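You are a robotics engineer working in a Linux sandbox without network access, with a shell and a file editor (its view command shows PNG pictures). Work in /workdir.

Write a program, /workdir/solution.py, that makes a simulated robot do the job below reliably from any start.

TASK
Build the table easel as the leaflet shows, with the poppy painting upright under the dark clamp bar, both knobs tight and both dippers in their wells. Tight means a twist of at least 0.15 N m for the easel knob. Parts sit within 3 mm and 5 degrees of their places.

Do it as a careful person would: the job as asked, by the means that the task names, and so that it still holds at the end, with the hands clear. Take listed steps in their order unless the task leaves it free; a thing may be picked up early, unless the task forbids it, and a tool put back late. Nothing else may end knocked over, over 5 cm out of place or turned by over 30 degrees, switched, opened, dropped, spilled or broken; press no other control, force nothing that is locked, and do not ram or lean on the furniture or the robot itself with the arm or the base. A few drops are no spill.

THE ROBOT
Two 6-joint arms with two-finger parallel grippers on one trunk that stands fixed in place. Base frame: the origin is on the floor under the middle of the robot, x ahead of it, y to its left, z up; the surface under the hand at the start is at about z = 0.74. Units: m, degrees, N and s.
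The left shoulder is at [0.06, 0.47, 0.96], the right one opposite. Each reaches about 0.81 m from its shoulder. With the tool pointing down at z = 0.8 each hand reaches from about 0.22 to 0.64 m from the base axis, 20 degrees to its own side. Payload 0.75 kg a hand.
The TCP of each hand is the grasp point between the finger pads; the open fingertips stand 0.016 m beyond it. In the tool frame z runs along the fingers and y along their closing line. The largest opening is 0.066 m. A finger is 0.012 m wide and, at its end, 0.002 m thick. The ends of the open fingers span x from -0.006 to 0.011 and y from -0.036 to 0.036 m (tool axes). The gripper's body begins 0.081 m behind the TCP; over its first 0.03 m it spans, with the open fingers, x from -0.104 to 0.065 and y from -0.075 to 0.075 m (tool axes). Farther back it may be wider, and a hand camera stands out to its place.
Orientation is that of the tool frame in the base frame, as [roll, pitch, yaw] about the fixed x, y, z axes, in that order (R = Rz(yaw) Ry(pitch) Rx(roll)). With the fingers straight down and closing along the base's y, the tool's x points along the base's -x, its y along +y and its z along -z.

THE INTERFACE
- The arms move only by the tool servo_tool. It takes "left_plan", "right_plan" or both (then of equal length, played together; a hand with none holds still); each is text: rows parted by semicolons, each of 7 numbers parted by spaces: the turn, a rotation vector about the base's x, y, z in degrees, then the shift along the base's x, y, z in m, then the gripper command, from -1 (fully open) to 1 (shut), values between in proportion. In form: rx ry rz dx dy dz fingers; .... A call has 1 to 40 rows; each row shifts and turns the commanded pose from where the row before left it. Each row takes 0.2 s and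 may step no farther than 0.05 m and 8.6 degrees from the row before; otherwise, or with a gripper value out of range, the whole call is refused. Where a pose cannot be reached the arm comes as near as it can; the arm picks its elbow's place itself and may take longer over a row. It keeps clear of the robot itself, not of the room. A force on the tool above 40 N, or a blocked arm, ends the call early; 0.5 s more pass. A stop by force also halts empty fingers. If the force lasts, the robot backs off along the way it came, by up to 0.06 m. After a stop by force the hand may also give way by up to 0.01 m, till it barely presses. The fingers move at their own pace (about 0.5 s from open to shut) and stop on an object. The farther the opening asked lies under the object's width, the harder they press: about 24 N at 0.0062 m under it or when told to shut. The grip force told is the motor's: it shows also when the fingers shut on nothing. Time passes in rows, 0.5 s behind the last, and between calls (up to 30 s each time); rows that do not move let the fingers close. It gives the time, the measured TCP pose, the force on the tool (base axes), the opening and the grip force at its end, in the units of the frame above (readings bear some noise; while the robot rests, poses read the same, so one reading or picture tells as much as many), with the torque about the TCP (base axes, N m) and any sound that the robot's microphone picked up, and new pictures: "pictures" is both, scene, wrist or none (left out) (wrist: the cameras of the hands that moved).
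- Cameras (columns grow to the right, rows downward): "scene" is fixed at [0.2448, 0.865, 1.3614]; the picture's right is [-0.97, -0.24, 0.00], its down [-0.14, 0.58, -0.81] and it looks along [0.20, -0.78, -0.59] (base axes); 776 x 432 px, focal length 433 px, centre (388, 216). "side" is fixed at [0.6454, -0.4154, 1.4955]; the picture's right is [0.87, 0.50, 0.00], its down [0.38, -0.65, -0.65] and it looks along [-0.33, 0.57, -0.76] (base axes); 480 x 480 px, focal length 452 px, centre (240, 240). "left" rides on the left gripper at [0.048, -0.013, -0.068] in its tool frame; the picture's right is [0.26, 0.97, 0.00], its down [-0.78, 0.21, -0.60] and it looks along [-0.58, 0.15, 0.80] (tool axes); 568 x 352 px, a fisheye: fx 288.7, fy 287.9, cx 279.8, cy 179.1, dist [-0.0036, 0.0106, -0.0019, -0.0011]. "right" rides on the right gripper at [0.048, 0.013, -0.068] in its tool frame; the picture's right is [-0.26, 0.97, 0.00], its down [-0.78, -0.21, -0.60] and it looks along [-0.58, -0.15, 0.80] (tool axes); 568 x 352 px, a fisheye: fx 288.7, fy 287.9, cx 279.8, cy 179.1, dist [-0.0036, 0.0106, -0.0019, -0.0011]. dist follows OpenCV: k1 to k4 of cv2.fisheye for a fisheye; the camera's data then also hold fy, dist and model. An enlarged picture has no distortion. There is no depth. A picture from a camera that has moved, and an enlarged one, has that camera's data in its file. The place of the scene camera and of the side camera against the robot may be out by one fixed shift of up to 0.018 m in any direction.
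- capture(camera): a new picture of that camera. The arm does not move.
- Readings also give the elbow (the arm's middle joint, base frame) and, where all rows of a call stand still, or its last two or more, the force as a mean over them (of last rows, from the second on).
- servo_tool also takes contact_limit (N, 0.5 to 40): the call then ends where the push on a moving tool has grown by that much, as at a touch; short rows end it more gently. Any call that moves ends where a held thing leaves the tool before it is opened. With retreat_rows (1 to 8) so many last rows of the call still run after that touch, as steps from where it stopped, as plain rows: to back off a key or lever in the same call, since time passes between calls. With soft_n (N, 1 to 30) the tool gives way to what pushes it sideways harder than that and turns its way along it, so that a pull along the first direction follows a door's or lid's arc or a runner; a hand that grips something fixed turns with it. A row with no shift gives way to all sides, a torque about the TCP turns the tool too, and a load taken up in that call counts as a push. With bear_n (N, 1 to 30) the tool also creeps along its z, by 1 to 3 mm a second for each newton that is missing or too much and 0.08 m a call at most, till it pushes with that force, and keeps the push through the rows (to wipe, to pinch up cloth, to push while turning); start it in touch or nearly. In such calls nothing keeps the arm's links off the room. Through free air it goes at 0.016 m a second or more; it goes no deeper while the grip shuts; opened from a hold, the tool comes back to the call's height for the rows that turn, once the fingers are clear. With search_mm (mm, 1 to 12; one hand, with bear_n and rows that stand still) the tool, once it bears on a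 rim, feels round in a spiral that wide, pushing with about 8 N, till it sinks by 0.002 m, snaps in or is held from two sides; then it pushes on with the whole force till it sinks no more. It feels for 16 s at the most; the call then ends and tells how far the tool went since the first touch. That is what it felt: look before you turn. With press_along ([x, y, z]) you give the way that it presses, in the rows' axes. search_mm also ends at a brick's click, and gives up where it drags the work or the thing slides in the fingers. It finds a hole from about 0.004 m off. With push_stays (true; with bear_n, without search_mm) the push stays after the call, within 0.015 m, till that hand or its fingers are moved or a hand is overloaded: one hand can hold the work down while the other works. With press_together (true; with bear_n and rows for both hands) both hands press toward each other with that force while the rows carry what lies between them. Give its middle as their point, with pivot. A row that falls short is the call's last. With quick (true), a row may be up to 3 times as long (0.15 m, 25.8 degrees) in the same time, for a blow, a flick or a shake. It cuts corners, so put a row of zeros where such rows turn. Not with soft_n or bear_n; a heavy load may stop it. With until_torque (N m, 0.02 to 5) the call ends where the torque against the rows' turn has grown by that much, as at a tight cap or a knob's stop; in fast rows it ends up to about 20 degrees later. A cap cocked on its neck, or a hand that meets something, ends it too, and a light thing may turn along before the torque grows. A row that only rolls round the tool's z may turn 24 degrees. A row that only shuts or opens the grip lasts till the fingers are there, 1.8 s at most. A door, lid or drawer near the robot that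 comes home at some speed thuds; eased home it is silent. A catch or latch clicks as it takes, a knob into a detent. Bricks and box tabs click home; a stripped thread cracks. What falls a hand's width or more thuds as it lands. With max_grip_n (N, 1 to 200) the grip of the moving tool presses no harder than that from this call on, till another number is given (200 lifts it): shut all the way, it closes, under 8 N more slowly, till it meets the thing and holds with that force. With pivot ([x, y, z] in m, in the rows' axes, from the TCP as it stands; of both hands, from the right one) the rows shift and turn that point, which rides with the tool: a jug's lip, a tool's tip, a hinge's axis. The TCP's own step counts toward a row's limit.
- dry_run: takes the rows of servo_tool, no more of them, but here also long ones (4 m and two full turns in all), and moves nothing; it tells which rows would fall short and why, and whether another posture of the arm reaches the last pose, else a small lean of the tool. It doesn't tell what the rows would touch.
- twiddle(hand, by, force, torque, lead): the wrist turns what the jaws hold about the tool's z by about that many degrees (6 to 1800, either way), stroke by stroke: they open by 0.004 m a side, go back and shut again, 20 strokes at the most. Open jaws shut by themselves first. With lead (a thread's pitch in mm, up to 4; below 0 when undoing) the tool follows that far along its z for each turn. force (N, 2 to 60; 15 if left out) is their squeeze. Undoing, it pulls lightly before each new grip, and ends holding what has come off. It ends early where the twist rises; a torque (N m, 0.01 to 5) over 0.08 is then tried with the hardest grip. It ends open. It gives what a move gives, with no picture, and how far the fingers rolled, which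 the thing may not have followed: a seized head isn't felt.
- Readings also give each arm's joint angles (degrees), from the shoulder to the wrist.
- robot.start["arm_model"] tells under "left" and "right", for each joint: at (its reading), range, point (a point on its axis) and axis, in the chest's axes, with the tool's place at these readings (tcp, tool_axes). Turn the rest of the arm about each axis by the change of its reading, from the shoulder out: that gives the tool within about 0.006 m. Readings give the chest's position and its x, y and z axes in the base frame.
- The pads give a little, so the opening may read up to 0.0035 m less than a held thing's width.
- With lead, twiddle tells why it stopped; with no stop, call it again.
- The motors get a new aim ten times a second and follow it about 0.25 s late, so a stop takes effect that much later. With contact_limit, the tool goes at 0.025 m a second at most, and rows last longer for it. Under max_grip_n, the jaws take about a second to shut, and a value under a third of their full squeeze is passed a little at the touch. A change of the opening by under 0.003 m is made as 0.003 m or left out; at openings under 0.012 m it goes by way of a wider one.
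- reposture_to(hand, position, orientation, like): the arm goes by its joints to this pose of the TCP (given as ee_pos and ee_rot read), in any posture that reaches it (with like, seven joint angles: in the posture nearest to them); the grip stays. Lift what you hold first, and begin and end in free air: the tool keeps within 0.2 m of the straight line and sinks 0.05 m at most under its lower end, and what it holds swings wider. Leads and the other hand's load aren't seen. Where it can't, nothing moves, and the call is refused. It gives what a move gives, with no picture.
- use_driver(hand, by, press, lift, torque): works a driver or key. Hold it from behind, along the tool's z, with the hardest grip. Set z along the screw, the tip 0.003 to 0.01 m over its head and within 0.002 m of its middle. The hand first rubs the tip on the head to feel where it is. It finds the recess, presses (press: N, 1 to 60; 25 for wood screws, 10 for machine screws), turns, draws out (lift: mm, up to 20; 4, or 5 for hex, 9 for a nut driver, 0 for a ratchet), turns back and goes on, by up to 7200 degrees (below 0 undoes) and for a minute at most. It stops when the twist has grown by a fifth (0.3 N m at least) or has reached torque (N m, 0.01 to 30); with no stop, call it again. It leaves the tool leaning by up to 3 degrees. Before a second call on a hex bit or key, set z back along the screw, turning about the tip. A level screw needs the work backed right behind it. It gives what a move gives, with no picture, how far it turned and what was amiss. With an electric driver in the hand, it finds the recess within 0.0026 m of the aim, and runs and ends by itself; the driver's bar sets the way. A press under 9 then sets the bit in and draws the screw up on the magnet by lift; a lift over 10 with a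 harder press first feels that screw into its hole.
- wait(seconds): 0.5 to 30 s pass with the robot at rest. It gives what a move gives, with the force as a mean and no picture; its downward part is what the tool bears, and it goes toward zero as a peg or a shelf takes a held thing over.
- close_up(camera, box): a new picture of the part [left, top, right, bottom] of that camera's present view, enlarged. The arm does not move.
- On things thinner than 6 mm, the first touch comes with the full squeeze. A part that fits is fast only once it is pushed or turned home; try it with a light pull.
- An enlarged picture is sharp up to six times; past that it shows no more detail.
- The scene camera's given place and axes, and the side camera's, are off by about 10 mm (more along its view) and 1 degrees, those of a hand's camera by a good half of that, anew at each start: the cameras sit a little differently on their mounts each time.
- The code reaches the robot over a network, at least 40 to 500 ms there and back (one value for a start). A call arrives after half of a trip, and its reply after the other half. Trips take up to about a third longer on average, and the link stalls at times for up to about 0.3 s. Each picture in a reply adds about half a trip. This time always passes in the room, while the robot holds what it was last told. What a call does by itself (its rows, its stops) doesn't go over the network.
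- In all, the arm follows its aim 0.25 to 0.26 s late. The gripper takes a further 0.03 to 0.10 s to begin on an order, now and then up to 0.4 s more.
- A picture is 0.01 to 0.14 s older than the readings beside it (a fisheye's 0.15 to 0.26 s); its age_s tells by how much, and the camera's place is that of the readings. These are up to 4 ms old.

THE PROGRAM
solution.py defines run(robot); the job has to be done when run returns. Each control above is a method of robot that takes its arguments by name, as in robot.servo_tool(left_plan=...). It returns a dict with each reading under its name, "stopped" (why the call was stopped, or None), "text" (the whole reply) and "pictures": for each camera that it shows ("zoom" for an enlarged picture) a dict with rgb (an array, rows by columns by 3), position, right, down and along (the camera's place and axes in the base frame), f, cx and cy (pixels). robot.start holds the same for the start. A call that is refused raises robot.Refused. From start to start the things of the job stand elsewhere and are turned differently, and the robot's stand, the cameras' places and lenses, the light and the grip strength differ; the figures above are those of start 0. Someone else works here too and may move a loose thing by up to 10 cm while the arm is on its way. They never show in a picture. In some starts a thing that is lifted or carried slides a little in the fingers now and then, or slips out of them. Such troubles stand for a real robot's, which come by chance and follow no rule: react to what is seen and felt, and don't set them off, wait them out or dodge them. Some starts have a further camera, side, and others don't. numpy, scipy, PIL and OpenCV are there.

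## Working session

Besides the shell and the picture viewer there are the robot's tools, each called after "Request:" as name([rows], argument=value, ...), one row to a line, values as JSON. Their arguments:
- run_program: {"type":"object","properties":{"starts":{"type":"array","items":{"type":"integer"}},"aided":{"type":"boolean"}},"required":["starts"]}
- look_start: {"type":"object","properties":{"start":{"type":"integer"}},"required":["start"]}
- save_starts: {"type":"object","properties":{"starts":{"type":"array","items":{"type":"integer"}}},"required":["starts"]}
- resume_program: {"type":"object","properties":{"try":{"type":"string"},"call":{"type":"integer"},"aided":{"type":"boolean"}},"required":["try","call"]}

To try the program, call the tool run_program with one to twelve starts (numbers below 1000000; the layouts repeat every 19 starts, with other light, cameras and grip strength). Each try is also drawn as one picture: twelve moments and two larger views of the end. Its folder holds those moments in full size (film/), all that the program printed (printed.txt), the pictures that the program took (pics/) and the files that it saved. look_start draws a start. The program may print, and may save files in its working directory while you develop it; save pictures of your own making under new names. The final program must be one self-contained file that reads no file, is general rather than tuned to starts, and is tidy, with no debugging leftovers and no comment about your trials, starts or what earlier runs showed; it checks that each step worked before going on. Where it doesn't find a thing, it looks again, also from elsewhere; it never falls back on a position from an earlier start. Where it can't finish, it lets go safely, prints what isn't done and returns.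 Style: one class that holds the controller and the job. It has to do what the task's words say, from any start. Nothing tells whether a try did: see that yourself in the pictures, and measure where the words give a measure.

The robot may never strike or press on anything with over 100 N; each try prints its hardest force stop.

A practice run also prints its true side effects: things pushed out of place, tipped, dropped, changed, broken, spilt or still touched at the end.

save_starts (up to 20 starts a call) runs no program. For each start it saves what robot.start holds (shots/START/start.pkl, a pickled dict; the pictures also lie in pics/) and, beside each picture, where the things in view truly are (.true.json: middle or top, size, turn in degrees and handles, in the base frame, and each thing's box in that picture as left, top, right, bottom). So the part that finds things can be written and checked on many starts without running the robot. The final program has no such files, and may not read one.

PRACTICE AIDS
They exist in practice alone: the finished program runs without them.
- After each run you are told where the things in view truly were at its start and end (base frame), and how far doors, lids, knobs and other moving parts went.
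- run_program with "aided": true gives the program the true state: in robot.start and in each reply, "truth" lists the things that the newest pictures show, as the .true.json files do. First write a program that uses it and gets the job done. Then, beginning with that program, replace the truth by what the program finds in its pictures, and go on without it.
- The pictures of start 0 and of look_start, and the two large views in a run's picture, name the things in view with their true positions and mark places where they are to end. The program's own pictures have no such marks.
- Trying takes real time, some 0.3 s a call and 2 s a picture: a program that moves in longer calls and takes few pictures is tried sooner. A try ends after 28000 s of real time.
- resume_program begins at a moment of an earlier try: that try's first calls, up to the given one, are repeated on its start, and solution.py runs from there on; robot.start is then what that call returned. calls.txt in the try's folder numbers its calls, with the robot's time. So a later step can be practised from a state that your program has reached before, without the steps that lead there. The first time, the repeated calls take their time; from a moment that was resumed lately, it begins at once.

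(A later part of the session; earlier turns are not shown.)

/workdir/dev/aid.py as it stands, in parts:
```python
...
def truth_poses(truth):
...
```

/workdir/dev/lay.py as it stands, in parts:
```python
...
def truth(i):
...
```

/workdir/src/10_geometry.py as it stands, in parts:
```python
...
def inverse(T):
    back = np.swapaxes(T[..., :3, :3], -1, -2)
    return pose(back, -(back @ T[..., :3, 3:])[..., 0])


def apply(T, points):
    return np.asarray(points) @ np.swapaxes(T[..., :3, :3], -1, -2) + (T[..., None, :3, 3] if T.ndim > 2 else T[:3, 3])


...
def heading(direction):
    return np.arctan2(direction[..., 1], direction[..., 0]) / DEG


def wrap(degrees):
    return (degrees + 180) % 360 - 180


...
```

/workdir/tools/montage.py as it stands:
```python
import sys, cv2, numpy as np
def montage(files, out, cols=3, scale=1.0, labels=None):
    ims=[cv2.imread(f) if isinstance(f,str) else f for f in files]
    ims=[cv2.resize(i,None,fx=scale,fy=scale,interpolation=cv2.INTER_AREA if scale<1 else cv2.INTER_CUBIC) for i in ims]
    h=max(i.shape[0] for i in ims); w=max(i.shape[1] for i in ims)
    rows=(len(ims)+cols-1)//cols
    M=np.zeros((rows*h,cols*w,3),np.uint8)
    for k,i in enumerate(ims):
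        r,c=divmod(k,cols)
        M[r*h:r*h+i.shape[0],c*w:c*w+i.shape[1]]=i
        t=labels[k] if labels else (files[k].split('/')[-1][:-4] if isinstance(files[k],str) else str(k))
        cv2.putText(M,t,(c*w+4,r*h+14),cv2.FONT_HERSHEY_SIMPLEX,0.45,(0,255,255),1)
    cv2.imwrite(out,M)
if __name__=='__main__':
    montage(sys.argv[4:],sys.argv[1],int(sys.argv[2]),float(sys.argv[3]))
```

```bash
cd /workdir; cat src/70_*.py src/80_*.py src/90_*.py
```

```text
    # ------------------------------------------------------------ handling

    def play_in_hand(self, name, turning, shifting):
        """A doubt about the fingertips of the hand that holds a thing, as a doubt of the thing."""
        A = adjoint(inverse(self.frames[name].T))
        return A @ spread(turning, shifting, (3, 0, 8)) @ A.T

    def check_hold(self, hand):
        arm = self.arms[hand]
        if arm.load and arm.opening < max(arm.width - 8, 1):
            name, arm.load = arm.load, None
            self.attach(name, 'table', np.zeros((6, 6)))
            self.lost.add(name)
            require(False, f'the {name} slipped out of the fingers')

    def check_load(self, hand, slack=1.):
        """Looks how the load sits in the fingers now."""
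        name = self.arms[hand].load
        self.loosen(name, self.play_in_hand(name, np.multiply([.7, 4, .7], slack), np.multiply([4, .2, 4], slack)))
        view = self.snap(hand)
        self.check_hold(hand)
        return self.follow_up(view, name, self.play_in_hand(name, [4, 20, 4], [10, 1, 10]))

    def close_on(self, hand, name, grip, width, skew):
        """Shuts the fingers. They centre the thing and square it, unless they are much skewed against it;
        along the pads it stays where it was."""
        arm = self.arms[hand]
        off = untwist(self.relative(name, hand) @ grip) * [0, 1, 0, 1, 0, 1]
        self.set_fingers(hand, 0)
        if not max(width - 5, 1) < arm.opening < width + 5 + abs(skew) / 3:
            self.set_fingers(hand, width + GAP + abs(skew) / 3)
            self.back_off(hand)
            self.lost.update([name] if self.frames[name].parent == 'table' else [])
            require(False, f'the fingers missed the {name}')
        arm.load, arm.width = name, width
        self.add(name, hand, twist(off) @ inverse(grip @ skewed(skew / 2)), np.zeros((6, 6)))
        self.loosen(name, self.play_in_hand(name, [1.5 + abs(skew) / 2, 2, 1.5 + abs(skew) / 8], [1.5, .5, 1.5]))

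    def release(self, hand):
        arm = self.arms[hand]
        arm.load = None
        self.set_fingers(hand, arm.width + GAP)

    def back_off(self, hand):
        self.glide(hand, self.place(hand) @ shift(z=-BACK_OFF), 6)

    def approach(self, hand, name, tool, opening):
        """Brings the open fingers round a thing and makes sure on the way that it still is where it was seen."""
        planned, carrier = self.place(name), 'base' if name in self.easel() else name
        self.set_fingers(hand, opening)
        self.move_to(hand, planned @ tool @ shift(z=-BACK_OFF))
        for back, tolerance in ((20, [1, 1, 1, 2, 1.5, 4]), (0, [.8, .8, .8, 1.5, 1, 1.5])):
            self.loosen(name, spread([.2, .2, .5], [1, 1, .3]))
            if not self.follow_up(self.snap(hand), name, spread([3, 3, 5], [8, 8, 3]) if carrier == name else SHOVED, carrier):
                self.lost.update([name] if self.frames[name].parent == 'table' else [])
                self.glide(hand, planned @ tool @ shift(z=-BACK_OFF))
                require(False, f'the {name} is not where it was seen')
            require(back == 0 or np.linalg.norm(((self.place(name) - planned) @ tool)[:3, 3]) < 10, f'the {name} has moved')
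            self.settle(hand, hand, self.place(name) @ tool @ shift(z=-back), tolerance, 5)

    def grasp(self, hand, name, twin, grip, skew=0):
        part = PARTS[self.frames[name].kind]
        self.relabel(name, part.twins[twin])
        self.approach(hand, name, part.poses[grip] @ skewed(skew), part.widths[grip] + GAP + abs(skew) / 3)
        self.close_on(hand, name, part.poses[grip], part.widths[grip], skew)

    def pick_up(self, plan):
        self.park(OTHER[plan.hand])
        self.grasp(plan.hand, plan.name, plan.twin, plan.grip, plan.skew)
        self.glide(plan.hand, shift(z=LIFT) @ self.place(plan.hand), 4)
        self.check_load(plan.hand)

    def hand_over(self, giver, seat):
        taker, name, width = OTHER[giver], self.arms[giver].load, self.arms[giver].width
        puts = {hand: self.rate_grips(hand, name, seat) for hand in HANDS}
        plan = self.plan_passing(giver, name, self.relative(giver, name), width, puts)
        require(plan, f'no grip can bring the {name} to its place')
        self.park(taker)
        self.move_to(giver, plan.place @ self.relative(giver, name))
        self.check_load(giver)
        self.grasp(taker, name, plan.twin, plan.grip)
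        self.release(giver)
        self.back_off(giver)
        self.park(giver)
        self.check_load(taker)

    def set_down(self, hand, place):
        """Stands the load on the table."""
        name = self.arms[hand].load
        self.move_to(hand, shift(z=LIFT) @ place @ self.relative(hand, name))
        self.check_load(hand)
        self.settle(hand, name, shift(z=12) @ place, [1, 1, 1, 2, 2, 3])
        self.glide(hand, shift(z=-4) @ place @ self.relative(hand, name), 3, touching=True)
        self.add(name, 'table', inverse(self.place('table')) @ place, spread([.1, .1, 2], [3, 3, .2]))
        self.release(hand)
        self.back_off(hand)
        if not self.follow_up(self.snap(hand), name, SHOVED):
            self.lost.add(name)

    # ------------------------------------------------------------ fitting a part

    def easel(self):
        return [name for name, frame in self.frames.items() if frame.kind and 'base' in self.lineage(name)]

    def nudge_easel(self):
        """Allows for what a touch may have done to the easel."""
        self.loosen('base', NUDGED)
        self.loosen('mast', MAST_PLAY / 2)

    def inspect(self, hand, name, spot, across=None, avoid=None, reach=130):
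        """Looks with a free hand at a part and at the easel round a spot. Tells whether both were made out."""
        around = {other: self.edge_points(other, spot, reach) for other in self.easel() if other != name}
        around = sorted((other for other in around if len(around[other]) > 10), key=lambda other: -len(around[other]))[:3] or ['base']
        groups = [self.edge_points(name, spot, reach), *(self.edge_points(other, spot, reach) for other in around)]
        if not self.go_look(hand, [np.concatenate(groups[1:]), groups[0]], across=across, avoid=avoid):
            return False
        view = self.snap(hand, np.concatenate(groups))
        for held in HANDS:
            self.check_hold(held)
        return bool(view and self.sight_easel(view, around) and (self.align(view, name) or 0) >= FITS)

    def sight_easel(self, view, names):
        """Aligns parts of the easel; if none fits, the easel is sought farther off."""
        names = sorted(names, key=lambda name: -len(self.outline_in(view, name).uv))
        found = self.follow_up(view, names[0], SHOVED, 'base')
        return any([found] + [(self.align(view, name) or 0) >= FITS for name in names[1:]])

    def crosswise(self, hand):
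        return unit(self.place(hand + ' camera')[:3, 2] * [1, 1, 0])

    def error_at(self, name, seat):
        """How far a part is from a seat, in the seat's axes."""
        return untwist(inverse(self.place(HOSTS[self.frames[name].kind]) @ seat) @ self.place(name))

    def choose_twin(self, hand, name, seat):
        """The turn about its axis in which the held part is best brought to a seat, or None."""
        merit = self.rate_seating(hand, name, seat, self.relative(hand, name)[None], np.array([self.arms[hand].width]))
        return PARTS[self.frames[name].kind].twins[np.argmax(merit)] if merit.max() > -np.inf else None

    def line_up(self, hand, name, seat):
        """Brings the load over its seat and measures, from several sides, how the two lie to each other."""
        kind, watcher = self.frames[name].kind, OTHER[hand]
        entry, host = PARTS[kind].entry, HOSTS[kind]
        for _ in range(2):
            hover = self.place(host) @ seat @ shift(z=entry + HOVER) @ self.relative(hand, name)
            if np.linalg.norm(step_between(self.place(hand), hover)) > 12:
                self.move_to(hand, hover)
            self.check_load(hand)
        tools = self.place(host) @ seat @ shift(z=np.linspace(entry + HOVER, 0, 4)) @ self.relative(hand, name)
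        avoid = self.swept(hand, np.r_[tools, tools[-1:] @ shift(z=-BACK_OFF)])
        spot, seen = apply(self.place(host) @ seat, entry * Z), 0
        for look in range(6):
            seen += self.inspect(watcher, name, spot, self.crosswise(watcher) if look else None, avoid)
            if seen >= 2 and np.diag(self.doubt(name, host))[3:5].max() < 1.2 ** 2:
                break
        require(seen, f'the {name} and its place could not be seen together')

    def lower(self, hand, name, seat):
        """Lowers the load along its seat's axis and presses it home. If it catches, it is raised again."""
        kind = self.frames[name].kind
        entry, rest = PARTS[kind].entry, THREAD_RISE if kind == 'knob' else 0

        def at(height):
            return self.place(HOSTS[kind]) @ seat @ shift(z=height)

        self.settle(hand, name, at(entry + 8), [1.5, 1.5, 1.5, 2, 2, 4])
        self.check_load(hand, .3)
        require(self.settle(hand, name, at(entry + 6), [.8, .8, .5, .8, .8, 3]), f'the {name} could not be lined up')
        heights = [height for height in entry - np.r_[3, 10, 19, 28, 38, 60:300:35] if height > rest + 3] + [rest - 1]
        for k, height in enumerate(heights):
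            self.glide(hand, at(height) @ self.relative(hand, name), 3, touching=True)
            if k in (1, 4) or height == heights[-1]:
                self.check_load(hand, .5)
            error = self.error_at(name, seat @ shift(z=height))
            if error[5] > 8 or np.abs(error[:2]).max() > 5:
                break
        else:
            for press in (3, 6, 9):
                self.glide(hand, at(rest - press) @ self.relative(hand, name), 2, touching=True)
                if self.error_at(name, seat)[5] < rest + 1.5 and press > 3:
                    break
            if self.error_at(name, seat)[5] < rest + 3.5:
                return
        self.glide(hand, at(entry + HOVER) @ self.relative(hand, name), 4)
        self.nudge_easel()
        require(False, f'the {name} caught on its way down')

    def seat_part(self, name, seat, rise=0.):
        """Enters a part as one of the easel, free only in the ways that its seat leaves it."""
        kind = self.frames[name].kind
        self.add(name, 'base' if kind == 'dipper' else 'mast', seat @ shift(z=rise),
                 spread(.25 if kind == 'post' else [.7, .5, .5], [3 if kind == 'painting' else .4, .5, 2]))

    def check_seated(self, hand, name, seat):
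        """Measures how far a part that was let go is from its seat."""
        spot, seen = self.solids(name).mean((0, 1)), 0
        for look in range(4):
            seen += self.inspect(hand, name, spot, self.crosswise(hand) if look else None, reach=170)
            if seen and np.all(np.abs(untwist(inverse(seat) @ self.frames[name].T)[3:]) + np.sqrt(
                    np.diag(self.doubt(name, self.frames[name].parent)))[3:] < 2.5):
                return True
        return bool(seen) and np.abs(untwist(inverse(seat) @ self.frames[name].T)[3:]).max() < 2.8

    def insert(self, hand, name, seat):
        self.park(OTHER[hand])
        self.line_up(hand, name, seat)
        self.lower(hand, name, seat)
        if self.frames[name].kind == 'knob':
            self.start_knob(hand, name, seat)
        else:
            self.glide(hand, self.place(hand), touching=True)
            self.seat_part(name, seat)
            self.release(hand)
        self.back_off(hand)
        self.nudge_easel()
        self.park(hand)
        return self.frames[name].kind == 'knob' or self.check_seated(OTHER[hand], name, seat)

    # ------------------------------------------------------------ the knobs

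    def swing(self, hand, seat, grip, start, end, press=0.):
        """Turns the tool about the stud, from one angle to another."""
        angles = np.linspace(start, end, int(abs(end - start) / 7) + 2)
        tools = self.place('mast') @ seat @ shift(z=-press) @ turn(Z, angles) @ grip
        return self.follow(hand, self.postures(hand, tools)[0], touching=press > 0)

    def rise(self, name):
        return THREAD_RISE * max(1 - self.turned[name] / THREAD_TURN, 0)

    def start_knob(self, hand, name, seat):
        """Gives the knob its first turn, pressed onto the stud, and lets it go."""
        grip, self.turned[name] = self.relative(hand, name), 0
        stroke = max(self.strokes(hand, name, self.place('mast') @ seat, grip[None])[0, 0], 30)
        self.swing(hand, seat @ shift(z=THREAD_RISE), grip, 0, -stroke, 3)
        self.turned[name] = stroke
        self.seat_part(name, seat, self.rise(name))
        self.release(hand)
        self.swing(hand, self.frames[name].T, grip, -stroke, 0)

    def regrip_knob(self, hand, name, grip, angle):
        """Turns the open fingers back to the start of the stroke and shuts them on the knob."""
        arm = self.arms[hand]
        self.swing(hand, self.frames[name].T, grip, angle, 0)
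        self.loosen('base', NUDGED / 4)
        if self.follow_up(self.snap(hand), name, SHOVED / 3, 'base'):
            self.settle(hand, hand, self.place(name) @ grip, [1.5, 1.5, 3, 1.2, 1.2, 1.5], 3)
        self.set_fingers(hand, 0)
        return arm.opening > arm.width - 3

    def tighten(self, seat):
        """Screws a knob down stroke by stroke. Near the end of the thread it goes in small steps and feels the twist."""
        name = min(self.named('knob', ['mast']), key=lambda knob: np.linalg.norm(self.error_at(knob, seat)[3:]))
        self.seat_part(name, seat, self.rise(name))
        plan = self.plan_strokes(name, self.place('mast') @ seat)
        require(plan, f'no hand can turn the {name}')
        hand, angle, free, firm = plan.hand, plan.middle, [.1], []
        self.park(OTHER[hand])
        self.arms[hand].width = PARTS['knob'].widths[0]
        self.approach(hand, name, turn(Z, angle) @ plan.grip, self.arms[hand].width + GAP)
        while len(firm) < 2 and self.turned[name] < 2 * THREAD_TURN:
            held, angle, felt = self.regrip_knob(hand, name, plan.grip, angle), 0, []
            while held and angle > -plan.stroke and len(firm) < 2 and sum(twist > TIGHT / 2 for twist in felt) < 5:
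                step = min(max(THREAD_TURN - 150 - self.turned[name], 8), plan.stroke + angle)
                self.swing(hand, self.frames[name].T, plan.grip, angle, angle - step, 1)
                angle, self.turned[name] = angle - step, self.turned[name] + step
                total = self.place('mast')[:3, :3] @ seat[:3, 2] @ self.reply[hand + '_ft_torque']
                felt.append(total - np.median(free))
                if step > 8:
                    free.append(total)
                elif felt[-1] > TIGHT:
                    firm.append(felt[-1])
            self.trace(name, felt, free)
            self.seat_part(name, seat, self.rise(name))
            self.release(hand)
            if not held:
                break
        self.swing(hand, self.frames[name].T, plan.grip, angle, plan.middle)
        self.back_off(hand)
        self.nudge_easel()
        self.park(hand)
        return len(firm) >= 2 and self.check_seated(hand, name, seat)

    # ------------------------------------------------------------ the steps

    def sites(self):
        """Free poses for the base between the boards, as near to the robot as the table allows."""
        boards = np.array([self.place(name) for name in ('left board', 'right board')])
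        front = np.concatenate([self.solids(name) for name in ('left board', 'right board')])[..., 0].min()
        ahead, aside, yaw = grid([-25, 15, 60], np.arange(-45, 46, 15), np.arange(0, 360, 15))
        sites = shift(0, boards[:, 1, 3].mean() + aside, self.place('table')[2, 3]) @ turn(Z, yaw)
        sites = shift(front + ahead - carried(sites, MODELS['base'].solids)[..., 0].min((1, 2))) @ sites
        raised = carried(sites @ shift(z=3), MODELS['base'].solids)
        return sites[clearance(raised, self.all_solids(['base', *(name for hand in HANDS for name in self.own_frames(hand))])) > 9]

    def order(self):
        """The seats in the leaflet's order. Of a pair, the one farther from the hand that is likely to come is first."""
        for kind, seats in SEATS.items():
            away = (self.place('base') @ seats)[:, :3, 3] - SHOULDER['right' if kind == 'dipper' else 'left'][:3, 3]
            yield from ((kind, seats[index]) for index in np.argsort(-np.linalg.norm(away, axis=1)))

    def rehearse(self, site, to_beat):
        """Plans the whole build with the base at a site, on a copy of the belief, and gives its merit."""
        real, total = (self.frames, self.covariance), 0.
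        self.frames, self.covariance = {name: Record(**vars(frame)) for name, frame in real[0].items()}, real[1].copy()
        self.frames['base'].T = inverse(self.place('table')) @ site
        for kind, seat in self.order():
            names = self.named(kind, ['table'])
            plan = self.plan_fetch(names, site @ seat)
            total += plan.merit - 3 if plan else -20
            if total < to_beat:
                break
            self.seat_part(plan.name if plan else names[0], seat)
            if kind == 'knob':
                strokes = self.plan_strokes(plan.name if plan else names[0], site @ seat)
                total += min(strokes.merit + .5, 0) if strokes else -20
        self.frames, self.covariance = real
        return total

    def place_base(self):
        """Stands the base where the arms can work on it best."""
        part, sites = PARTS['base'], self.sites()
        merits, tried = self.rate_sites(sites), []
        takes = {hand: self.rate_taking(hand, 'base')[0, 0] - part.costs for hand in HANDS}
        best = Record(merit=self.rehearse(self.place('base'), -60) + 1, hand=None)
        for site in sites[np.argsort(-merits)]:
            if len(tried) < 14 and all(np.linalg.norm(step_between(site, other)) > 20 for other in tried):
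                eases = [takes[hand] + self.rate(hand, self.runs(site @ part.poses, LIFT * Z), part.widths + GAP,
                                                 self.scenery(['base'])) for hand in HANDS]
                if np.max(eases) > 0:
                    tried.append(site)
                    merit = self.rehearse(site, best.merit) + (np.max(eases) - 3) / 3
                    if merit > best.merit:
                        k, grip = np.unravel_index(np.argmax(eases), np.shape(eases))
                        best = Record(merit=merit, name='base', hand=HANDS[k], twin=0, grip=grip, skew=0, site=site)
        if best.hand:
            self.pick_up(best)
            self.set_down(best.hand, best.site)
        return True

    def fit(self, kind, seat):
        """Fetches a part, unless a hand has it already, and puts it into one of its seats."""
        if not self.named(kind, HANDS):
            plan = self.plan_fetch(self.named(kind, ['table']), self.place('base') @ seat)
            require(plan, f'no grip can bring the {kind} to its place')
            self.pick_up(plan)
        name = self.named(kind, HANDS)[0]
        for _ in range(4):
            hand = self.frames[name].parent
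            twin = self.choose_twin(hand, name, self.place('base') @ seat)
            if twin is not None:
                return self.insert(hand, name, seat @ twin)
            self.hand_over(hand, self.place('base') @ seat)
        return False

    def persist(self, step, *arguments):
        for _ in range(6):
            try:
                self.find_lost()
                if step(*arguments):
                    return True
                print('setback: the result was not confirmed')
            except RuntimeError as setback:
                print('setback:', setback)
        return False

    def steps(self):
        yield 'base', self.place_base, ()
        for kind, seat in list(self.order()):
            yield kind, self.fit, (kind, seat)
            if kind == 'knob':
                yield 'tightening of the knob', self.tighten, (seat,)
```

```bash
cd /workdir; cat dev/aid.py dev/aided.py dev/fs1.py dev/fs2.py tools/brief.sh tools/build.sh; cat solution.py; ls runs | tail -20
```

```text
import pickle,sys,time,os,glob
os.environ.setdefault('OMP_NUM_THREADS','1'); os.environ.setdefault('OPENBLAS_NUM_THREADS','1')
from easel import *
np.set_printoptions(suppress=True,precision=2,linewidth=200)
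cv2.setNumThreads(1)
def load(f): return pickle.load(open(f,'rb'))
def truth_poses(truth):
    out={};n={}
    for t in truth:
        m=t['name']
        if 'centre' not in t or 'size' not in t: continue
        c=np.array(t['centre'])*1000; fl=lambda z,*o: shift(c[0],c[1],z)@turn(Z,t.get('yaw',0))@shift(*o)
        if 'base' in m: k,T='base',fl(740)
        elif 'board' in m: k,T=('right board' if t['size'][2]>.03 else 'left board'),fl(740)
        elif 'post' in m: k,T='post',fl(c[2])@turn(X,-90)@shift(z=-130)
        elif 'head' in m: k,T='head rail',fl(c[2]-7)
        elif 'ledge' in m: k,T='ledge',fl(c[2]-11,0,7,0)
        elif 'clamp' in m: k,T='clamp bar',fl(c[2])@turn(X,-t['tilt'])@shift(0,4,-6.3)
        elif 'knob' in m: k,T='knob',fl(c[2]-9)
        elif 'dipper' in m: k,T='dipper',fl(c[2]-20)
        elif 'poppy' in m: k,T='painting',fl(c[2]-75)
        else: continue
        n[k]=n.get(k,0)+1
        out[k+(' %d'%n[k] if k in('post','knob','dipper') else '')]=(k,T)
    return out
def seed_truth(b,truth,noise=0):
    for name,(k,T) in truth_poses(truth).items():
        d=spread([0,0,2],[5,5,0]) if 'board' in k or k=='base' else spread([2,1,1],[4,.3,4],(0,0,130)) [[1,0,2,3,4,5]][:,[1,0,2,3,4,5]]*0+spread([.2,1.5,.3],[4,.3,4],(0,0,130)) if k=='post' else spread([6 if k=='clamp bar' else .5,.3,2],[4,4,.4+2*(k=='clamp bar')])
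        if noise: T=T@twist(b.random.multivariate_normal(np.zeros(6),d)*noise)
        b.add(name,'table',inverse(b.place('table'))@T,d,k)
def draw(b,v,names,scale=1.):
    im=cv2.resize(cv2.cvtColor(v.picture['rgb'],cv2.COLOR_RGB2BGR),None,fx=scale,fy=scale,interpolation=cv2.INTER_CUBIC)
    for n in names:
        l=b.outline_in(v,n)
        if not len(l.uv): continue
        off,st=edges_across(v.tones,l,4); hit=(st*np.exp(-.5*(off/np.maximum(.25*l.scale,.8)[:,None])**2)).max(1)>.2
        for u,h in zip(l.uv,hit): cv2.circle(im,tuple(int(x) for x in (u*scale-.5)*16),20,(0,220,0) if h else (0,0,255),-1,cv2.LINE_AA,4)
    return im
sys.path.insert(0,'/workdir/tools')
from montage import montage
COL=[(255,0,0),(0,160,0),(0,0,255),(200,0,200),(0,160,200),(0,0,0)]
def plot(series,xl,yl,w=250,h=220,title='',gx=1,gy=.5,lines=False):
    im=np.full((h,w,3),255,np.uint8); f=lambda x,y:(int((x-xl[0])/(xl[1]-xl[0])*w),int(h-(y-yl[0])/(yl[1]-yl[0])*h))
    for x in np.arange(np.ceil(xl[0]/gx),xl[1]/gx)*gx: cv2.line(im,f(x,yl[0]),f(x,yl[1]),(220,)*3 if x else (150,)*3)
    for y in np.arange(np.ceil(yl[0]/gy),yl[1]/gy)*gy: cv2.line(im,f(xl[0],y),f(xl[1],y),(220,)*3 if y else (150,)*3)
    for k,(xs,ys) in enumerate(series):
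        p=[f(x,y) for x,y in zip(xs,ys)]
        for a in p: cv2.circle(im,a,2,COL[k%6],-1)
        if lines and p: cv2.polylines(im,[np.array(p)],False,COL[k%6])
    cv2.putText(im,title,(3,12),0,.4,(0,0,0)); cv2.rectangle(im,(0,0),(w-1,h-1),(0,0,0)); return im
class Counter:
    def __init__(s,robot,n=0): s.r=robot; s.n=n; s.start=robot.start; s.Refused=robot.Refused
    def __getattr__(s,k):
        f=getattr(s.r,k)
        def g(**kw):
            r=f(**kw); s.n+=1
            odd=[l for l in r['text'].split('\n') if (':' not in l[:22] and 'joints allow' not in l and 'hardest press' not in l or 'as far as' in l or 'sound' in l or 'hear' in l) and k in('servo_tool','wait')]
            if r.get('stopped') or 'as far as' in r['text'] or 'leant' in r['text'] or any(w in r['text'] for w in('thud','crack','click','sound')): print('  !! call',s.n,k,r.get('stopped'),[l for l in odd if l!=r.get('stopped')])
            return r
        return g
class Debug(EaselBuilder):
    keep=True
    def __init__(s,robot,ckpt=None):
        if ckpt:
            s.__dict__.update(load(ckpt)); s.robot=Counter(robot,s.calls); s.note(robot.start)
        else: super().__init__(Counter(robot))
        s.cur=None
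    def checkpoint(s,tag):
        s.flush(); s.calls=s.robot.n; d={k:v for k,v in s.__dict__.items() if k not in('robot','reply','cur','record')}
        pickle.dump(d,open(f'ck_{tag}.pk','wb')); print(f'== {tag} call {s.calls} t={s.reply["time_s"]:.0f} cpu={time.process_time():.0f}')
    def flush(s):
        if s.cur and s.keep:
            v,im,tags=s.cur
            for i,t in enumerate(tags): cv2.putText(im,t,(3,26+12*i),0,.4,(0,0,255))
            cv2.imwrite('v%04d_%s.jpg'%(v.n,v.camera),im)
        s.cur=None
    def view(s,camera,picture):
        s.flush(); v=super().view(camera,picture); v.n=s.robot.n; s.cur=(v,cv2.cvtColor(picture['rgb'],cv2.COLOR_RGB2BGR),[]); return v
    def align(s,v,name,*a,**k):
        r=super().align(v,name,*a,**k)
        if s.cur and s.cur[0] is v and r is not None and s.keep:
            s.cur[2].append('%s %.2f'%(name,r)); l=s.outline_in(v,name)
            for u in l.uv: cv2.circle(s.cur[1],tuple(int(x) for x in (u-.5)*16),16,(0,220,0) if r>=.6 else (0,0,255),-1,cv2.LINE_AA,4)
        return r
    def truth(s,*words):
        r=s.robot.capture(camera='scene')
        for t in r.get('truth',[]):
            if any(w in t['name'] for w in words): print('   truth',{k:v for k,v in t.items() if k!='size'})
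def sd(C): return np.sqrt(np.diag(C))
def offline(ck):
    b=Debug.__new__(Debug); b.__dict__.update(load(ck)); b.cur=None; b.keep=False; return b
from aid import *
import traceback
def full_truth(L):
    L=list(L)
    if not any('board' in t['name'] and t['size'][2]<.03 for t in L):
        h=[t for t in L if 'head' in t['name']][0]; c=np.array(h['centre'])+turn(Z,h['yaw'])[:3,:3]@[0,.02,0]
        L.append(dict(name='easel parts board',centre=[c[0],c[1],.752],size=[.24,.32,.025],yaw=h['yaw']-90))
    return L
class Aided(Debug):
    def say(s,*a): print('[%d]'%s.robot.n,*a,flush=True)
    def truths(s):
        T={}
        for c in s.fixed_cameras+list(HANDS):
            for t in s.robot.capture(camera=c).get('truth',[]):
                if 'centre' in t: T[(t['name'],tuple(np.round(t['centre'],2)))]=t
        return list(T.values())
    def survey(b):
        b.record=[]
        for h in HANDS:
            for o in (66,40,20):
                b.set_fingers(h,o); b.observe(h,[h+' finger+',h+' finger-'])
        seed_truth(b,full_truth(b.robot.start['truth']))
        for h in HANDS: b.park(h)
        L=full_truth(b.truths()); seed_truth(b,L)
        b.add('mast','base',np.eye(4),MAST_PLAY)
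        B=b.place('right board'); b.keep_out=np.r_[b.keep_out,carried(B,np.array(bulk(145,400,0,290,0,63).solids)),carried(B@shift(0,180)@turn(X,-25),np.array(bulk(-700,300,0,50,0,290).solids))]
        things=[n for n,f in b.frames.items() if f.parent=='table']
        b.say(things)
        for c in b.fixed_cameras:
            b.snap(c)
            for n in ('left board','base','right board'): b.snap(c,b.edge_points(n),40)
        for h in HANDS:
            for k in range(5):
                G=([b.edge_points('base')] if k>1 else [])+([b.edge_points(h+' board')] if k<4 else [])
                if not b.go_look(h,G,distance=(300,400) if k<4 else (220,330),pitch=(135,178),eagerness=1 if k<1 else -.3): continue
                v=b.snap(h)
                for n in sorted(things,key=lambda n:-len(b.outline_in(v,n).uv)): b.align(v,n)
            b.park(h)
        pickle.dump(dict(start=b.robot.start,views=b.record,truth=L),open('views.pk','wb')); b.record=None
    record=None
    def view(s,camera,picture):
        if s.record is not None: s.record.append((camera,picture,{k:v for k,v in s.reply.items() if k not in('pictures','truth')}))
        return super().view(camera,picture)
    def find_lost(s):
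        for name in sorted(s.lost):
            for h in HANDS: s.park(h)
            kind=s.frames[name].kind; P=[T for k,T in truth_poses(s.truths()).values() if k==kind]
            others=[s.place(n)[:3,3] for n,f in s.frames.items() if f.kind==kind and n!=name]
            P=[T for T in P if T[2,3]<820 and all(np.linalg.norm(T[:3,3]-o)>25 for o in others)]
            s.say('lost',name,len(P)); require(P,'not found')
            s.add(name,'table',inverse(s.place('table'))@P[0],spread([2,2,3],[5,5,2])); s.lost.discard(name)
    def pick_up(s,plan):
        p=PARTS[s.frames[plan.name].kind]; s.say('pick',{k:(round(float(v),2) if isinstance(v,float) else str(v)) for k,v in vars(plan).items() if k!='site'},p.poses[plan.grip][:3,3],p.poses[plan.grip][:3,2])
        return super().pick_up(plan)
    def close_on(s,hand,name,grip,width,skew):
        off=untwist(s.relative(name,hand)@grip); super().close_on(hand,name,grip,width,skew); s.grip=grip; s.say('  closed',off,'%.1f'%s.arms[hand].opening)
    def check_load(s,hand,*a):
        r=super().check_load(hand,*a); s.say('  load',r,untwist(s.relative(s.arms[hand].load,hand)@s.grip)); return r
    def glide(s,hand,goal,*a,**k):
        q0=s.joints(hand); want=s.postures(hand,goal)[0]; r=super().glide(hand,goal,*a,**k)
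        if s.verbose: s.say('      glide',r,'dq',want-q0,'miss q',s.joints(hand)-want,'miss',step_between(goal,s.place(hand)),'lead',s.arms[hand].aim-s.arms[hand].read)
        return r
    verbose=False
    def trace(s,name,felt,free):
        if len(felt)>1 or not felt or len(free)<4: s.say('   stroke',s.turned[name],np.round(felt,2).tolist(),'%.2f'%np.median(free),[round(a.opening,1) for a in s.arms.values()])
    def plan_strokes(s,name,seat):
        p=super().plan_strokes(name,seat)
        if name in s.turned and p: s.say('  strokes',p.hand,p.stroke,'lean %.0f'%np.degrees(np.arccos(-p.grip[2,2])),'%.2f'%p.merit,s.turned[name])
        return p
    def hand_over(s,*a): s.say('handover',a[0]); return super().hand_over(*a)
    def set_down(s,hand,place): s.say('set down',place[:3,3],heading(place[:3,0])); return super().set_down(hand,place)
    def inspect(s,hand,name,*a,**k):
        r=super().inspect(hand,name,*a,**k); s.say('  inspect',r,sd(s.doubt(name,HOSTS[s.frames[name].kind]))); return r
    def lower(s,hand,name,seat):
        try: return super().lower(hand,name,seat)
        finally: s.say('  lowered',s.error_at(name,seat),s.reply[hand+'_force'])
    def check_seated(s,hand,name,seat):
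        r=super().check_seated(hand,name,seat); s.say('  seated',r,untwist(inverse(seat)@s.frames[name].T)); return r
    def go(s,first=0,last=99):
        try:
            for i,(what,step,args) in enumerate(s.steps()):
                if first<=i<=last:
                    s.say('STEP',i,what); ok=s.persist(step,*args); s.checkpoint('s%d'%i)
                    if not ok: break
        except Exception: traceback.print_exc(file=sys.stdout)
        s.flush()
        for h in HANDS: s.park(h)
        print('\n'*700)
from aid import *
import lay
def all_truth(k,L=()):
    P=truth_poses(lay.truth(int(k)%19)); Q=truth_poses(L)
    for n,v in Q.items():
        if not any(kk==v[0] and np.linalg.norm(T[:3,3]-v[1][:3,3])<8 for kk,T in P.values()): P[n+'x']=v
    if not any(kk=='right board' for kk,T in P.values()): P['right board']=('right board',P['painting'][1]@shift(0,-135,-9))
    return P
class Fake:
    def __init__(s,st): s.start=st
def err(kind,T,P):
    best=None
    for k,U in P.values():
        if k!=kind: continue
        for tw in (PARTS[k].twins if k in PARTS else [np.eye(4)]):
            c=shift(*MODELS[k].middle); e=untwist(inverse(U@tw@c)@T@c)
            if k in('knob','dipper'): e[2]=0 if abs(e[2])<8 else e[2]
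            if best is None or np.linalg.norm(e)<np.linalg.norm(best): best=e
    return best
if __name__=='__main__':
  for k in sys.argv[1:]:
    D=load(f'/workdir/runs/025_start{k}/views.pk'); b=EaselBuilder(Fake(D['start'])); P=all_truth(k,D['truth'])
    # anchors in single views
    for c,p,r in D['views'][6:]:
        if c in HANDS and 0 or (c not in HANDS and p['f']>D['start']['pictures'][c]['f']*1.01): continue
        b.note(r); v=b.keep(b.view(c,p)); out=''; t=time.time()
        for n in ('left board','right board','base'):
            f=b.seek([v],n,n); e=err(n,f.T,P); out+=' | %.2f %4.0f %4.0f'%(f.score,e[2],np.hypot(*e[3:5]))
        print(k,c[:5].ljust(5),out,'%.1fs'%(time.time()-t),flush=True)
from fs1 import *
ORDER=['left board','right board','painting','ledge','clamp bar','post 1','post 2','head rail','dipper 1','dipper 2','knob 1','knob 2']
def enter(b,n,kind,f):
    b.enter(n,kind,f)
    if n=='base': b.loosen(n,spread([0,0,2],[30,30,0]))
mode=sys.argv[1]
for k in sys.argv[2:]:
    D=load(f'/workdir/runs/025_start{k}/views.pk'); b=EaselBuilder(Fake(D['start'])); P=all_truth(k,D['truth']); t=time.time()
    V=[]
    for c,p,r in D['views'][6:]:
        if c not in HANDS and (mode=='both' or c==mode): b.note(r); V.append(b.keep(b.view(c,p)))
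    full=[v for v in V if v.picture['f']<D['start']['pictures'][v.camera]['f']*1.01]
    F=[b.seek([v],'base','base') for v in full]; f=max(F,key=lambda f:f.score); enter(b,'base','base',f)
    out=''; reg=[len(b.register(v,['base'])) for v in sorted(V,key=lambda v:v is not full[int(np.argmax([g.score for g in F]))])]
    V=[v for v,r in zip(sorted(V,key=lambda v:v is not full[int(np.argmax([g.score for g in F]))]),reg)]
    for n in ORDER:
        if n=='painting': V=[v for v in V if not any(v is w for w in full)] or V
        for v in V: v.eye=b.place(v.camera+' camera')
        kind=n.rstrip(' 12'); f=b.seek(V,n,kind); enter(b,n,kind,f); al=[b.align(v,n) for v in V]; al=max([a or 0 for a in al])
        base=[T for kk,T in P.values() if kk=='base'][0]; e=err(kind,base@b.relative(n,'base'),P)
        bad=np.abs(e[:3]).max()>4 or np.abs(e[3:]).max()>5
        out+=' %s %.2f%s/%.2f%s'%(n[:2],f.score,'~' if f.askew else '',al,'!!%s'%np.round(e).astype(int).tolist() if bad else '')
    hv=''
    for c,p,r in D['views'][6:]:
        if c in HANDS: b.note(r); v=b.keep(b.view(c,p)); hv+=' %d'%len(b.register(v,b.things()))
    base=[T for kk,T in P.values() if kk=='base'][0]
    print(k,'%.2f'%max(f.score for f in F),sum(reg),out,'| hands',hv,step_between(base,b.place('base'))[2:].round(),'%.0fs'%(time.time()-t),flush=True)
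#!/bin/bash
# brief.sh RUN start... : condensed log
r=$1; shift
for k in "$@"; do echo "--- $k"; grep -E 'STEP|pick|lowered|seated|setback|!!|handover|set down|lost|strokes|Error|not done|done' /workdir/runs/${r}_start$k/printed.txt | sed -E "s/'//g; s/ +/ /g; s/name: |hand: |twin: [0-9]+, |grip: [0-9]+, //g; s/\(the readings.*//" | cut -c1-150 | uniq | head -n ${N:-60}; done
#!/bin/bash
cat /workdir/src/[0-9]*.py > /workdir/dev/easel.py
import sys; sys.path.insert(0,'/workdir/dev')
from aided import *
def run(robot):
    b=Aided(robot); b.survey(); b.checkpoint('surveyed'); b.go()
017_start11
018_start11
019_start11
020_start11
021_start11
022_start11
023_start11
024_start11
025_start0
025_start1
025_start14
025_start15
025_start16
025_start17
025_start2
025_start3
025_start5
025_start7
025_start8
025_start9
```

```bash
cd /workdir; ls /tmp/bash_jobs.1000/69597eab8fb7/; cat /tmp/bash_jobs.1000/69597eab8fb7/cmd* 2>/dev/null | head -20; python3 tools/montage.py view/m0.png 2 1 start0/pics/000_scene.png start0/pics/000_side.png start0/pics/000_left.png start0/pics/000_right.png; cat dev/lay.py; nproc; free -m
```

```text
pid
rc
stderr
stdout
waiter
import json,pickle
from aid import *
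def truth(i):
    T={}
    for c in ['scene','side','left','right']:
        try:
            for t in json.load(open(f'/workdir/shots/{i}/pics/000_{c}.true.json'))['things']: T[(t['name'],tuple(t['centre']))]=t
        except FileNotFoundError: pass
    L=list(T.values())
    if not any('board' in t['name'] and t['size'][2]<.03 for t in L):
        h=[t for t in L if 'head' in t['name']][0]; c=np.array(h['centre'])+turn(Z,h['yaw'])[:3,:3]@[0,.02,0]
        L.append(dict(name='easel parts board',centre=[c[0],c[1],.752],size=[.24,.32,.025],yaw=h['yaw']-90))
    return L
if __name__=='__main__':
    for i in range(19):
        P=truth_poses(truth(i)); g=lambda n:'%4.0f %4.0f %4.0f'%(*P[n][1][:2,3],heading(P[n][1][:3,0])) if n in P else '     -        '
        k=lambda n:'%3.0f,%4.0f'%tuple(P[n][1][:2,3]) if n in P else '   -    '
        print('%2d'%i,'|'.join(g(n) for n in('left board','right board','base','painting')),k('knob 1'),k('knob 2'),'side' if 'side' in load(f'/workdir/shots/{i}/start.pkl')['pictures'] else '')
2
               total        used        free      shared  buff/cache   available
Mem:            3984         344        3510          13         357        3640
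Swap:              0           0           0
```

View /workdir/view/m0.png

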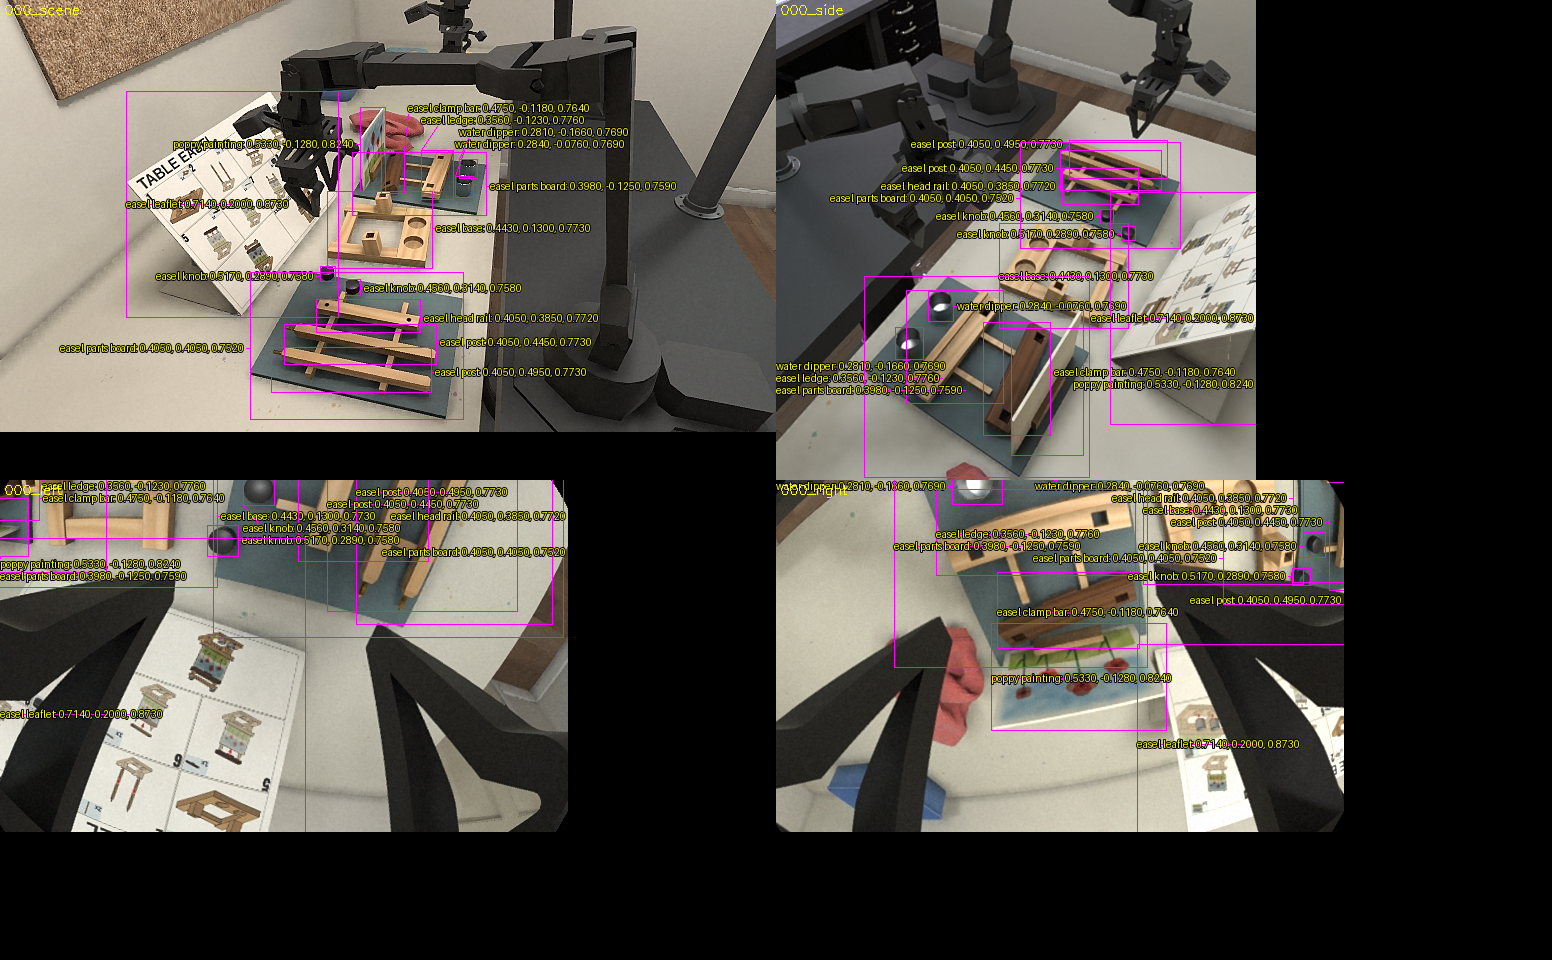

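```bash
cd /workdir; grep -h '^==' runs/024_start11/printed.txt | tr '\n' ';'; echo; for k in 0 1 2 3 5 7 8 9 14 15 16 17; do echo "$k: $(grep -E '^==' runs/025_start$k/printed.txt | tail -1) | $(grep -E 'setback' runs/025_start$k/printed.txt | sed 's/setback: //' | uniq -c | tr -s ' ' | tr '\n' ';' | cut -c1-420)"; done; N=200 tools/brief.sh 025 7 | tail -32
```

```text
== s0 call 94 t=221 cpu=52;== s1 call 140 t=301 cpu=54;== s2 call 185 t=374 cpu=55;== s3 call 271 t=524 cpu=58;== s4 call 314 t=598 cpu=60;== s5 call 380 t=715 cpu=62;== s6 call 430 t=797 cpu=63;== s7 call 1183 t=1674 cpu=72;== s8 call 1360 t=2000 cpu=75;== s9 call 1403 t=2080 cpu=77;== s10 call 1447 t=2156 cpu=79;
0: == s5 call 337 t=636 cpu=59 |  1 the post 1 is not where it was seen; 6 the left arm found no clear way;
1: == s3 call 200 t=410 cpu=35 |  6 the left arm found no clear way;
2: == s4 call 551 t=1249 cpu=86 |  3 the ledge caught on its way down; 2 the ledge has moved; 4 the painting is not where it was seen; 1 the painting has moved; 1 the painting caught on its way down;
3: == s0 call 84 t=337 cpu=427 |  6 the left arm found no clear way;
5: == s3 call 200 t=380 cpu=75 |  6 no grip can bring the ledge to its place;
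7: == s4 call 345 t=646 cpu=82 |  6 the painting is not where it was seen;
8: == s8 call 545 t=994 cpu=72 |  1 the knob 1 is not where it was seen; 1 the result was not confirmed; 4 the knob 1 is not where it was seen;
9: == s9 call 785 t=1311 cpu=128 |  1 the painting slipped out of the fingers; 1 the painting could not be lined up; 1 the left arm found no clear way; 6 no grip can bring the knob 2 to its place;
14:  | 
15: == s1 call 268 t=499 cpu=77 |  1 the post 2 caught on its way down; 4 the post 2 and its place could not be seen together; 1 the post 2 caught on its way down;
16: == s1 call 291 t=636 cpu=92 |  2 the post 1 caught on its way down; 3 the post 1 and its place could not be seen together; 1 the post 1 caught on its way down;
17: == s4 call 413 t=838 cpu=93 |  1 the post 2 caught on its way down; 2 the painting and its place could not be seen together; 1 the painting slipped out of the fingers; 3 the painting is not where it was seen;
[95] set down [374.46 -30.25 739.77] 90.0
[105] STEP 1 post
[105] pick {post 2, left, skew: 0, ease: 1.38, merit: 2.88} [ 5.39 0. 129. ] [-0.98 -0. -0.17]
[148] lowered [-0.01 0.25 0.33 -2.1 -0.48 -0.92] [-1.2, 0.0, 4.5]
[155] seated True [ 0.01 -0.05 -0. -0.02 0.01 -0.13]
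[155] STEP 2 post
[155] pick {post 1, left, skew: 0, ease: 1.4, merit: 2.9} [ 3.7 0. 130.6] [-0.87 -0. -0.5 ]
[202] lowered [ 0.2 0.39 0.44 -1.69 -0.26 -0.56] [-3.9, 3.5, 8.8]
[209] seated True [-0.03 0.05 0.01 0.03 0.07 1. ]
[209] STEP 3 ledge
[209] pick {ledge, right, skew: 0, ease: 1.41, merit: 1.01} [ 3. -6.9 16. ] [ 0. 0. -1.]
[224] handover right
[283] lowered [-0.05 0.37 0.32 0.32 -0.55 1.14] [-5.8, 5.1, 7.1]
[290] seated True [ 0.16 -0.08 -0.08 -0.31 0.07 0.72]
[290] STEP 4 painting
[290] pick {painting, right, skew: -10, ease: 1.1, merit: 2.57} [ 3. -0. 146.] [ 0. 0. -1.]
setback: the painting is not where it was seen
[300] lost painting 1
[300] pick {painting, right, skew: -10, ease: 1.1, merit: 2.57} [ 3. -0. 146.] [ 0. 0. -1.]
setback: the painting is not where it was seen
[310] lost painting 1
[310] pick {painting, right, skew: -10, ease: 1.07, merit: 2.53} [ 3. -0. 146.] [ 0. 0. -1.]
setback: the painting is not where it was seen
[320] lost painting 1
[320] pick {painting, right, skew: -10, ease: 1.12, merit: 2.59} [ 3. -0. 146.] [ 0. 0. -1.]
setback: the painting is not where it was seen
[330] lost painting 1
[330] pick {painting, right, skew: -10, ease: 1.05, merit: 2.51} [ 3. -0. 146.] [ 0. 0. -1.]
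setback: the painting is not where it was seen
[340] lost painting 1
[340] pick {painting, right, skew: -10, ease: 1.08, merit: 2.55} [ 3. -0. 146.] [ 0. 0. -1.]
setback: the painting is not where it was seen
```

```bash
cd /workdir/dev; python3 lay.py; python3 - <<'E'
from lay import *
for i in range(19):
    L=truth(i); P=truth_poses(L)
    B=P['right board'][1] if 'right board' in P else None
    o=[t for t in L if not any(w in t['name'] for w in('easel base','post','knob','ledge','clamp','head','dipper','poppy','board'))]
    print(i,[(t['name'][-8:],(apply(inverse(B),np.array(t['centre'])*1000)).round().astype(int).tolist(),round(float(wrap(t.get('yaw',0)-heading(B[:3,0])))),[int(s*1000) for s in t['size']]) for t in o] if B is not None else None)
E
```

```text
 0  405  405  -90| 398 -125  -92| 443  130  -85| 533 -128  -92 456, 314 517, 289 side
 1  503  422  -82| 504 -127  -84| 513  148  -82| 638 -114  -84 545, 343 623, 350 side
 2  557  392  -85| 553 -134  -89| 548  116  -94| 688 -131  -89 558, 322 674, 314 side
 3  512  314  -93| 497 -213  -87| 570   44   93| 632 -207  -87 471, 178 617, 220 side
 4  455  255  -90| 453 -276  -97| 476    6  -95| 587 -292  -97 388, 141 565, 167 side
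 5  505  305  -90| 508 -210  -86| 570   32  -92| 643 -202  -86 387, 157 615, 217 side
 6  510  266  -88| 496 -248  -96| 530   17 -100| 630 -261  -96 538, 187 623, 181 side
 7  455  255  -90| 455 -255  -90| 482    9   99| 590 -255  -90 335, 124 565, 167 side
 8  413  346  -91| 411 -214  -89| 473   43  -89| 546 -212  -89 428, 174 522, 256 side
 9  509  369  -88| 507 -157  -97| 504  117  -91| 641 -173  -97 515, 270 623, 285 side
10  462  216  -89| 457 -331  -86| 502  -88  -93| 592 -321  -86 493, 108 573, 130 side
11  397  361  -85| 408 -162  -85| 450   95  -92| 542 -150  -85 410, 272 519, 300 side
12  409  205  -89| 405 -305  -90| 409  -49  -93| 540 -305  -90 395, 103 521, 118 side
13  511  275  -90| 503 -279  -86| 524   20  -93| 637 -269  -86 496, 196 621, 187 side
14  551  313  -85|     -        | 563   55  -94| 696 -211  -96 554, 230 668, 235 side
15  511  256  -88| 519 -280  -91| 578    0   -4| 654 -282  -91 388, 124 624, 172 side
16  557  214  -90| 562 -306  -85| 593  -58  -91| 696 -295  -85 524, 149 667, 127 side
17  505  255  -90| 519 -275  -88| 492    1   74| 654 -270  -88 501, 193 615, 167 side
18  401  444  -82| 403 -105  -94| 421  155 -100| 538 -115  -94 479, 355 523, 373 side
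0 [(' leaflet', [-336, 304, 133], -4, [420, 193, 265])]
1 []
2 []
3 []
4 []
5 []
6 []
7 []
8 [(' leaflet', [-211, 308, 133], -7, [420, 193, 265])]
9 []Traceback (most recent call last):
  File "<stdin>", line 6, in <module>
KeyError: 'size'
```

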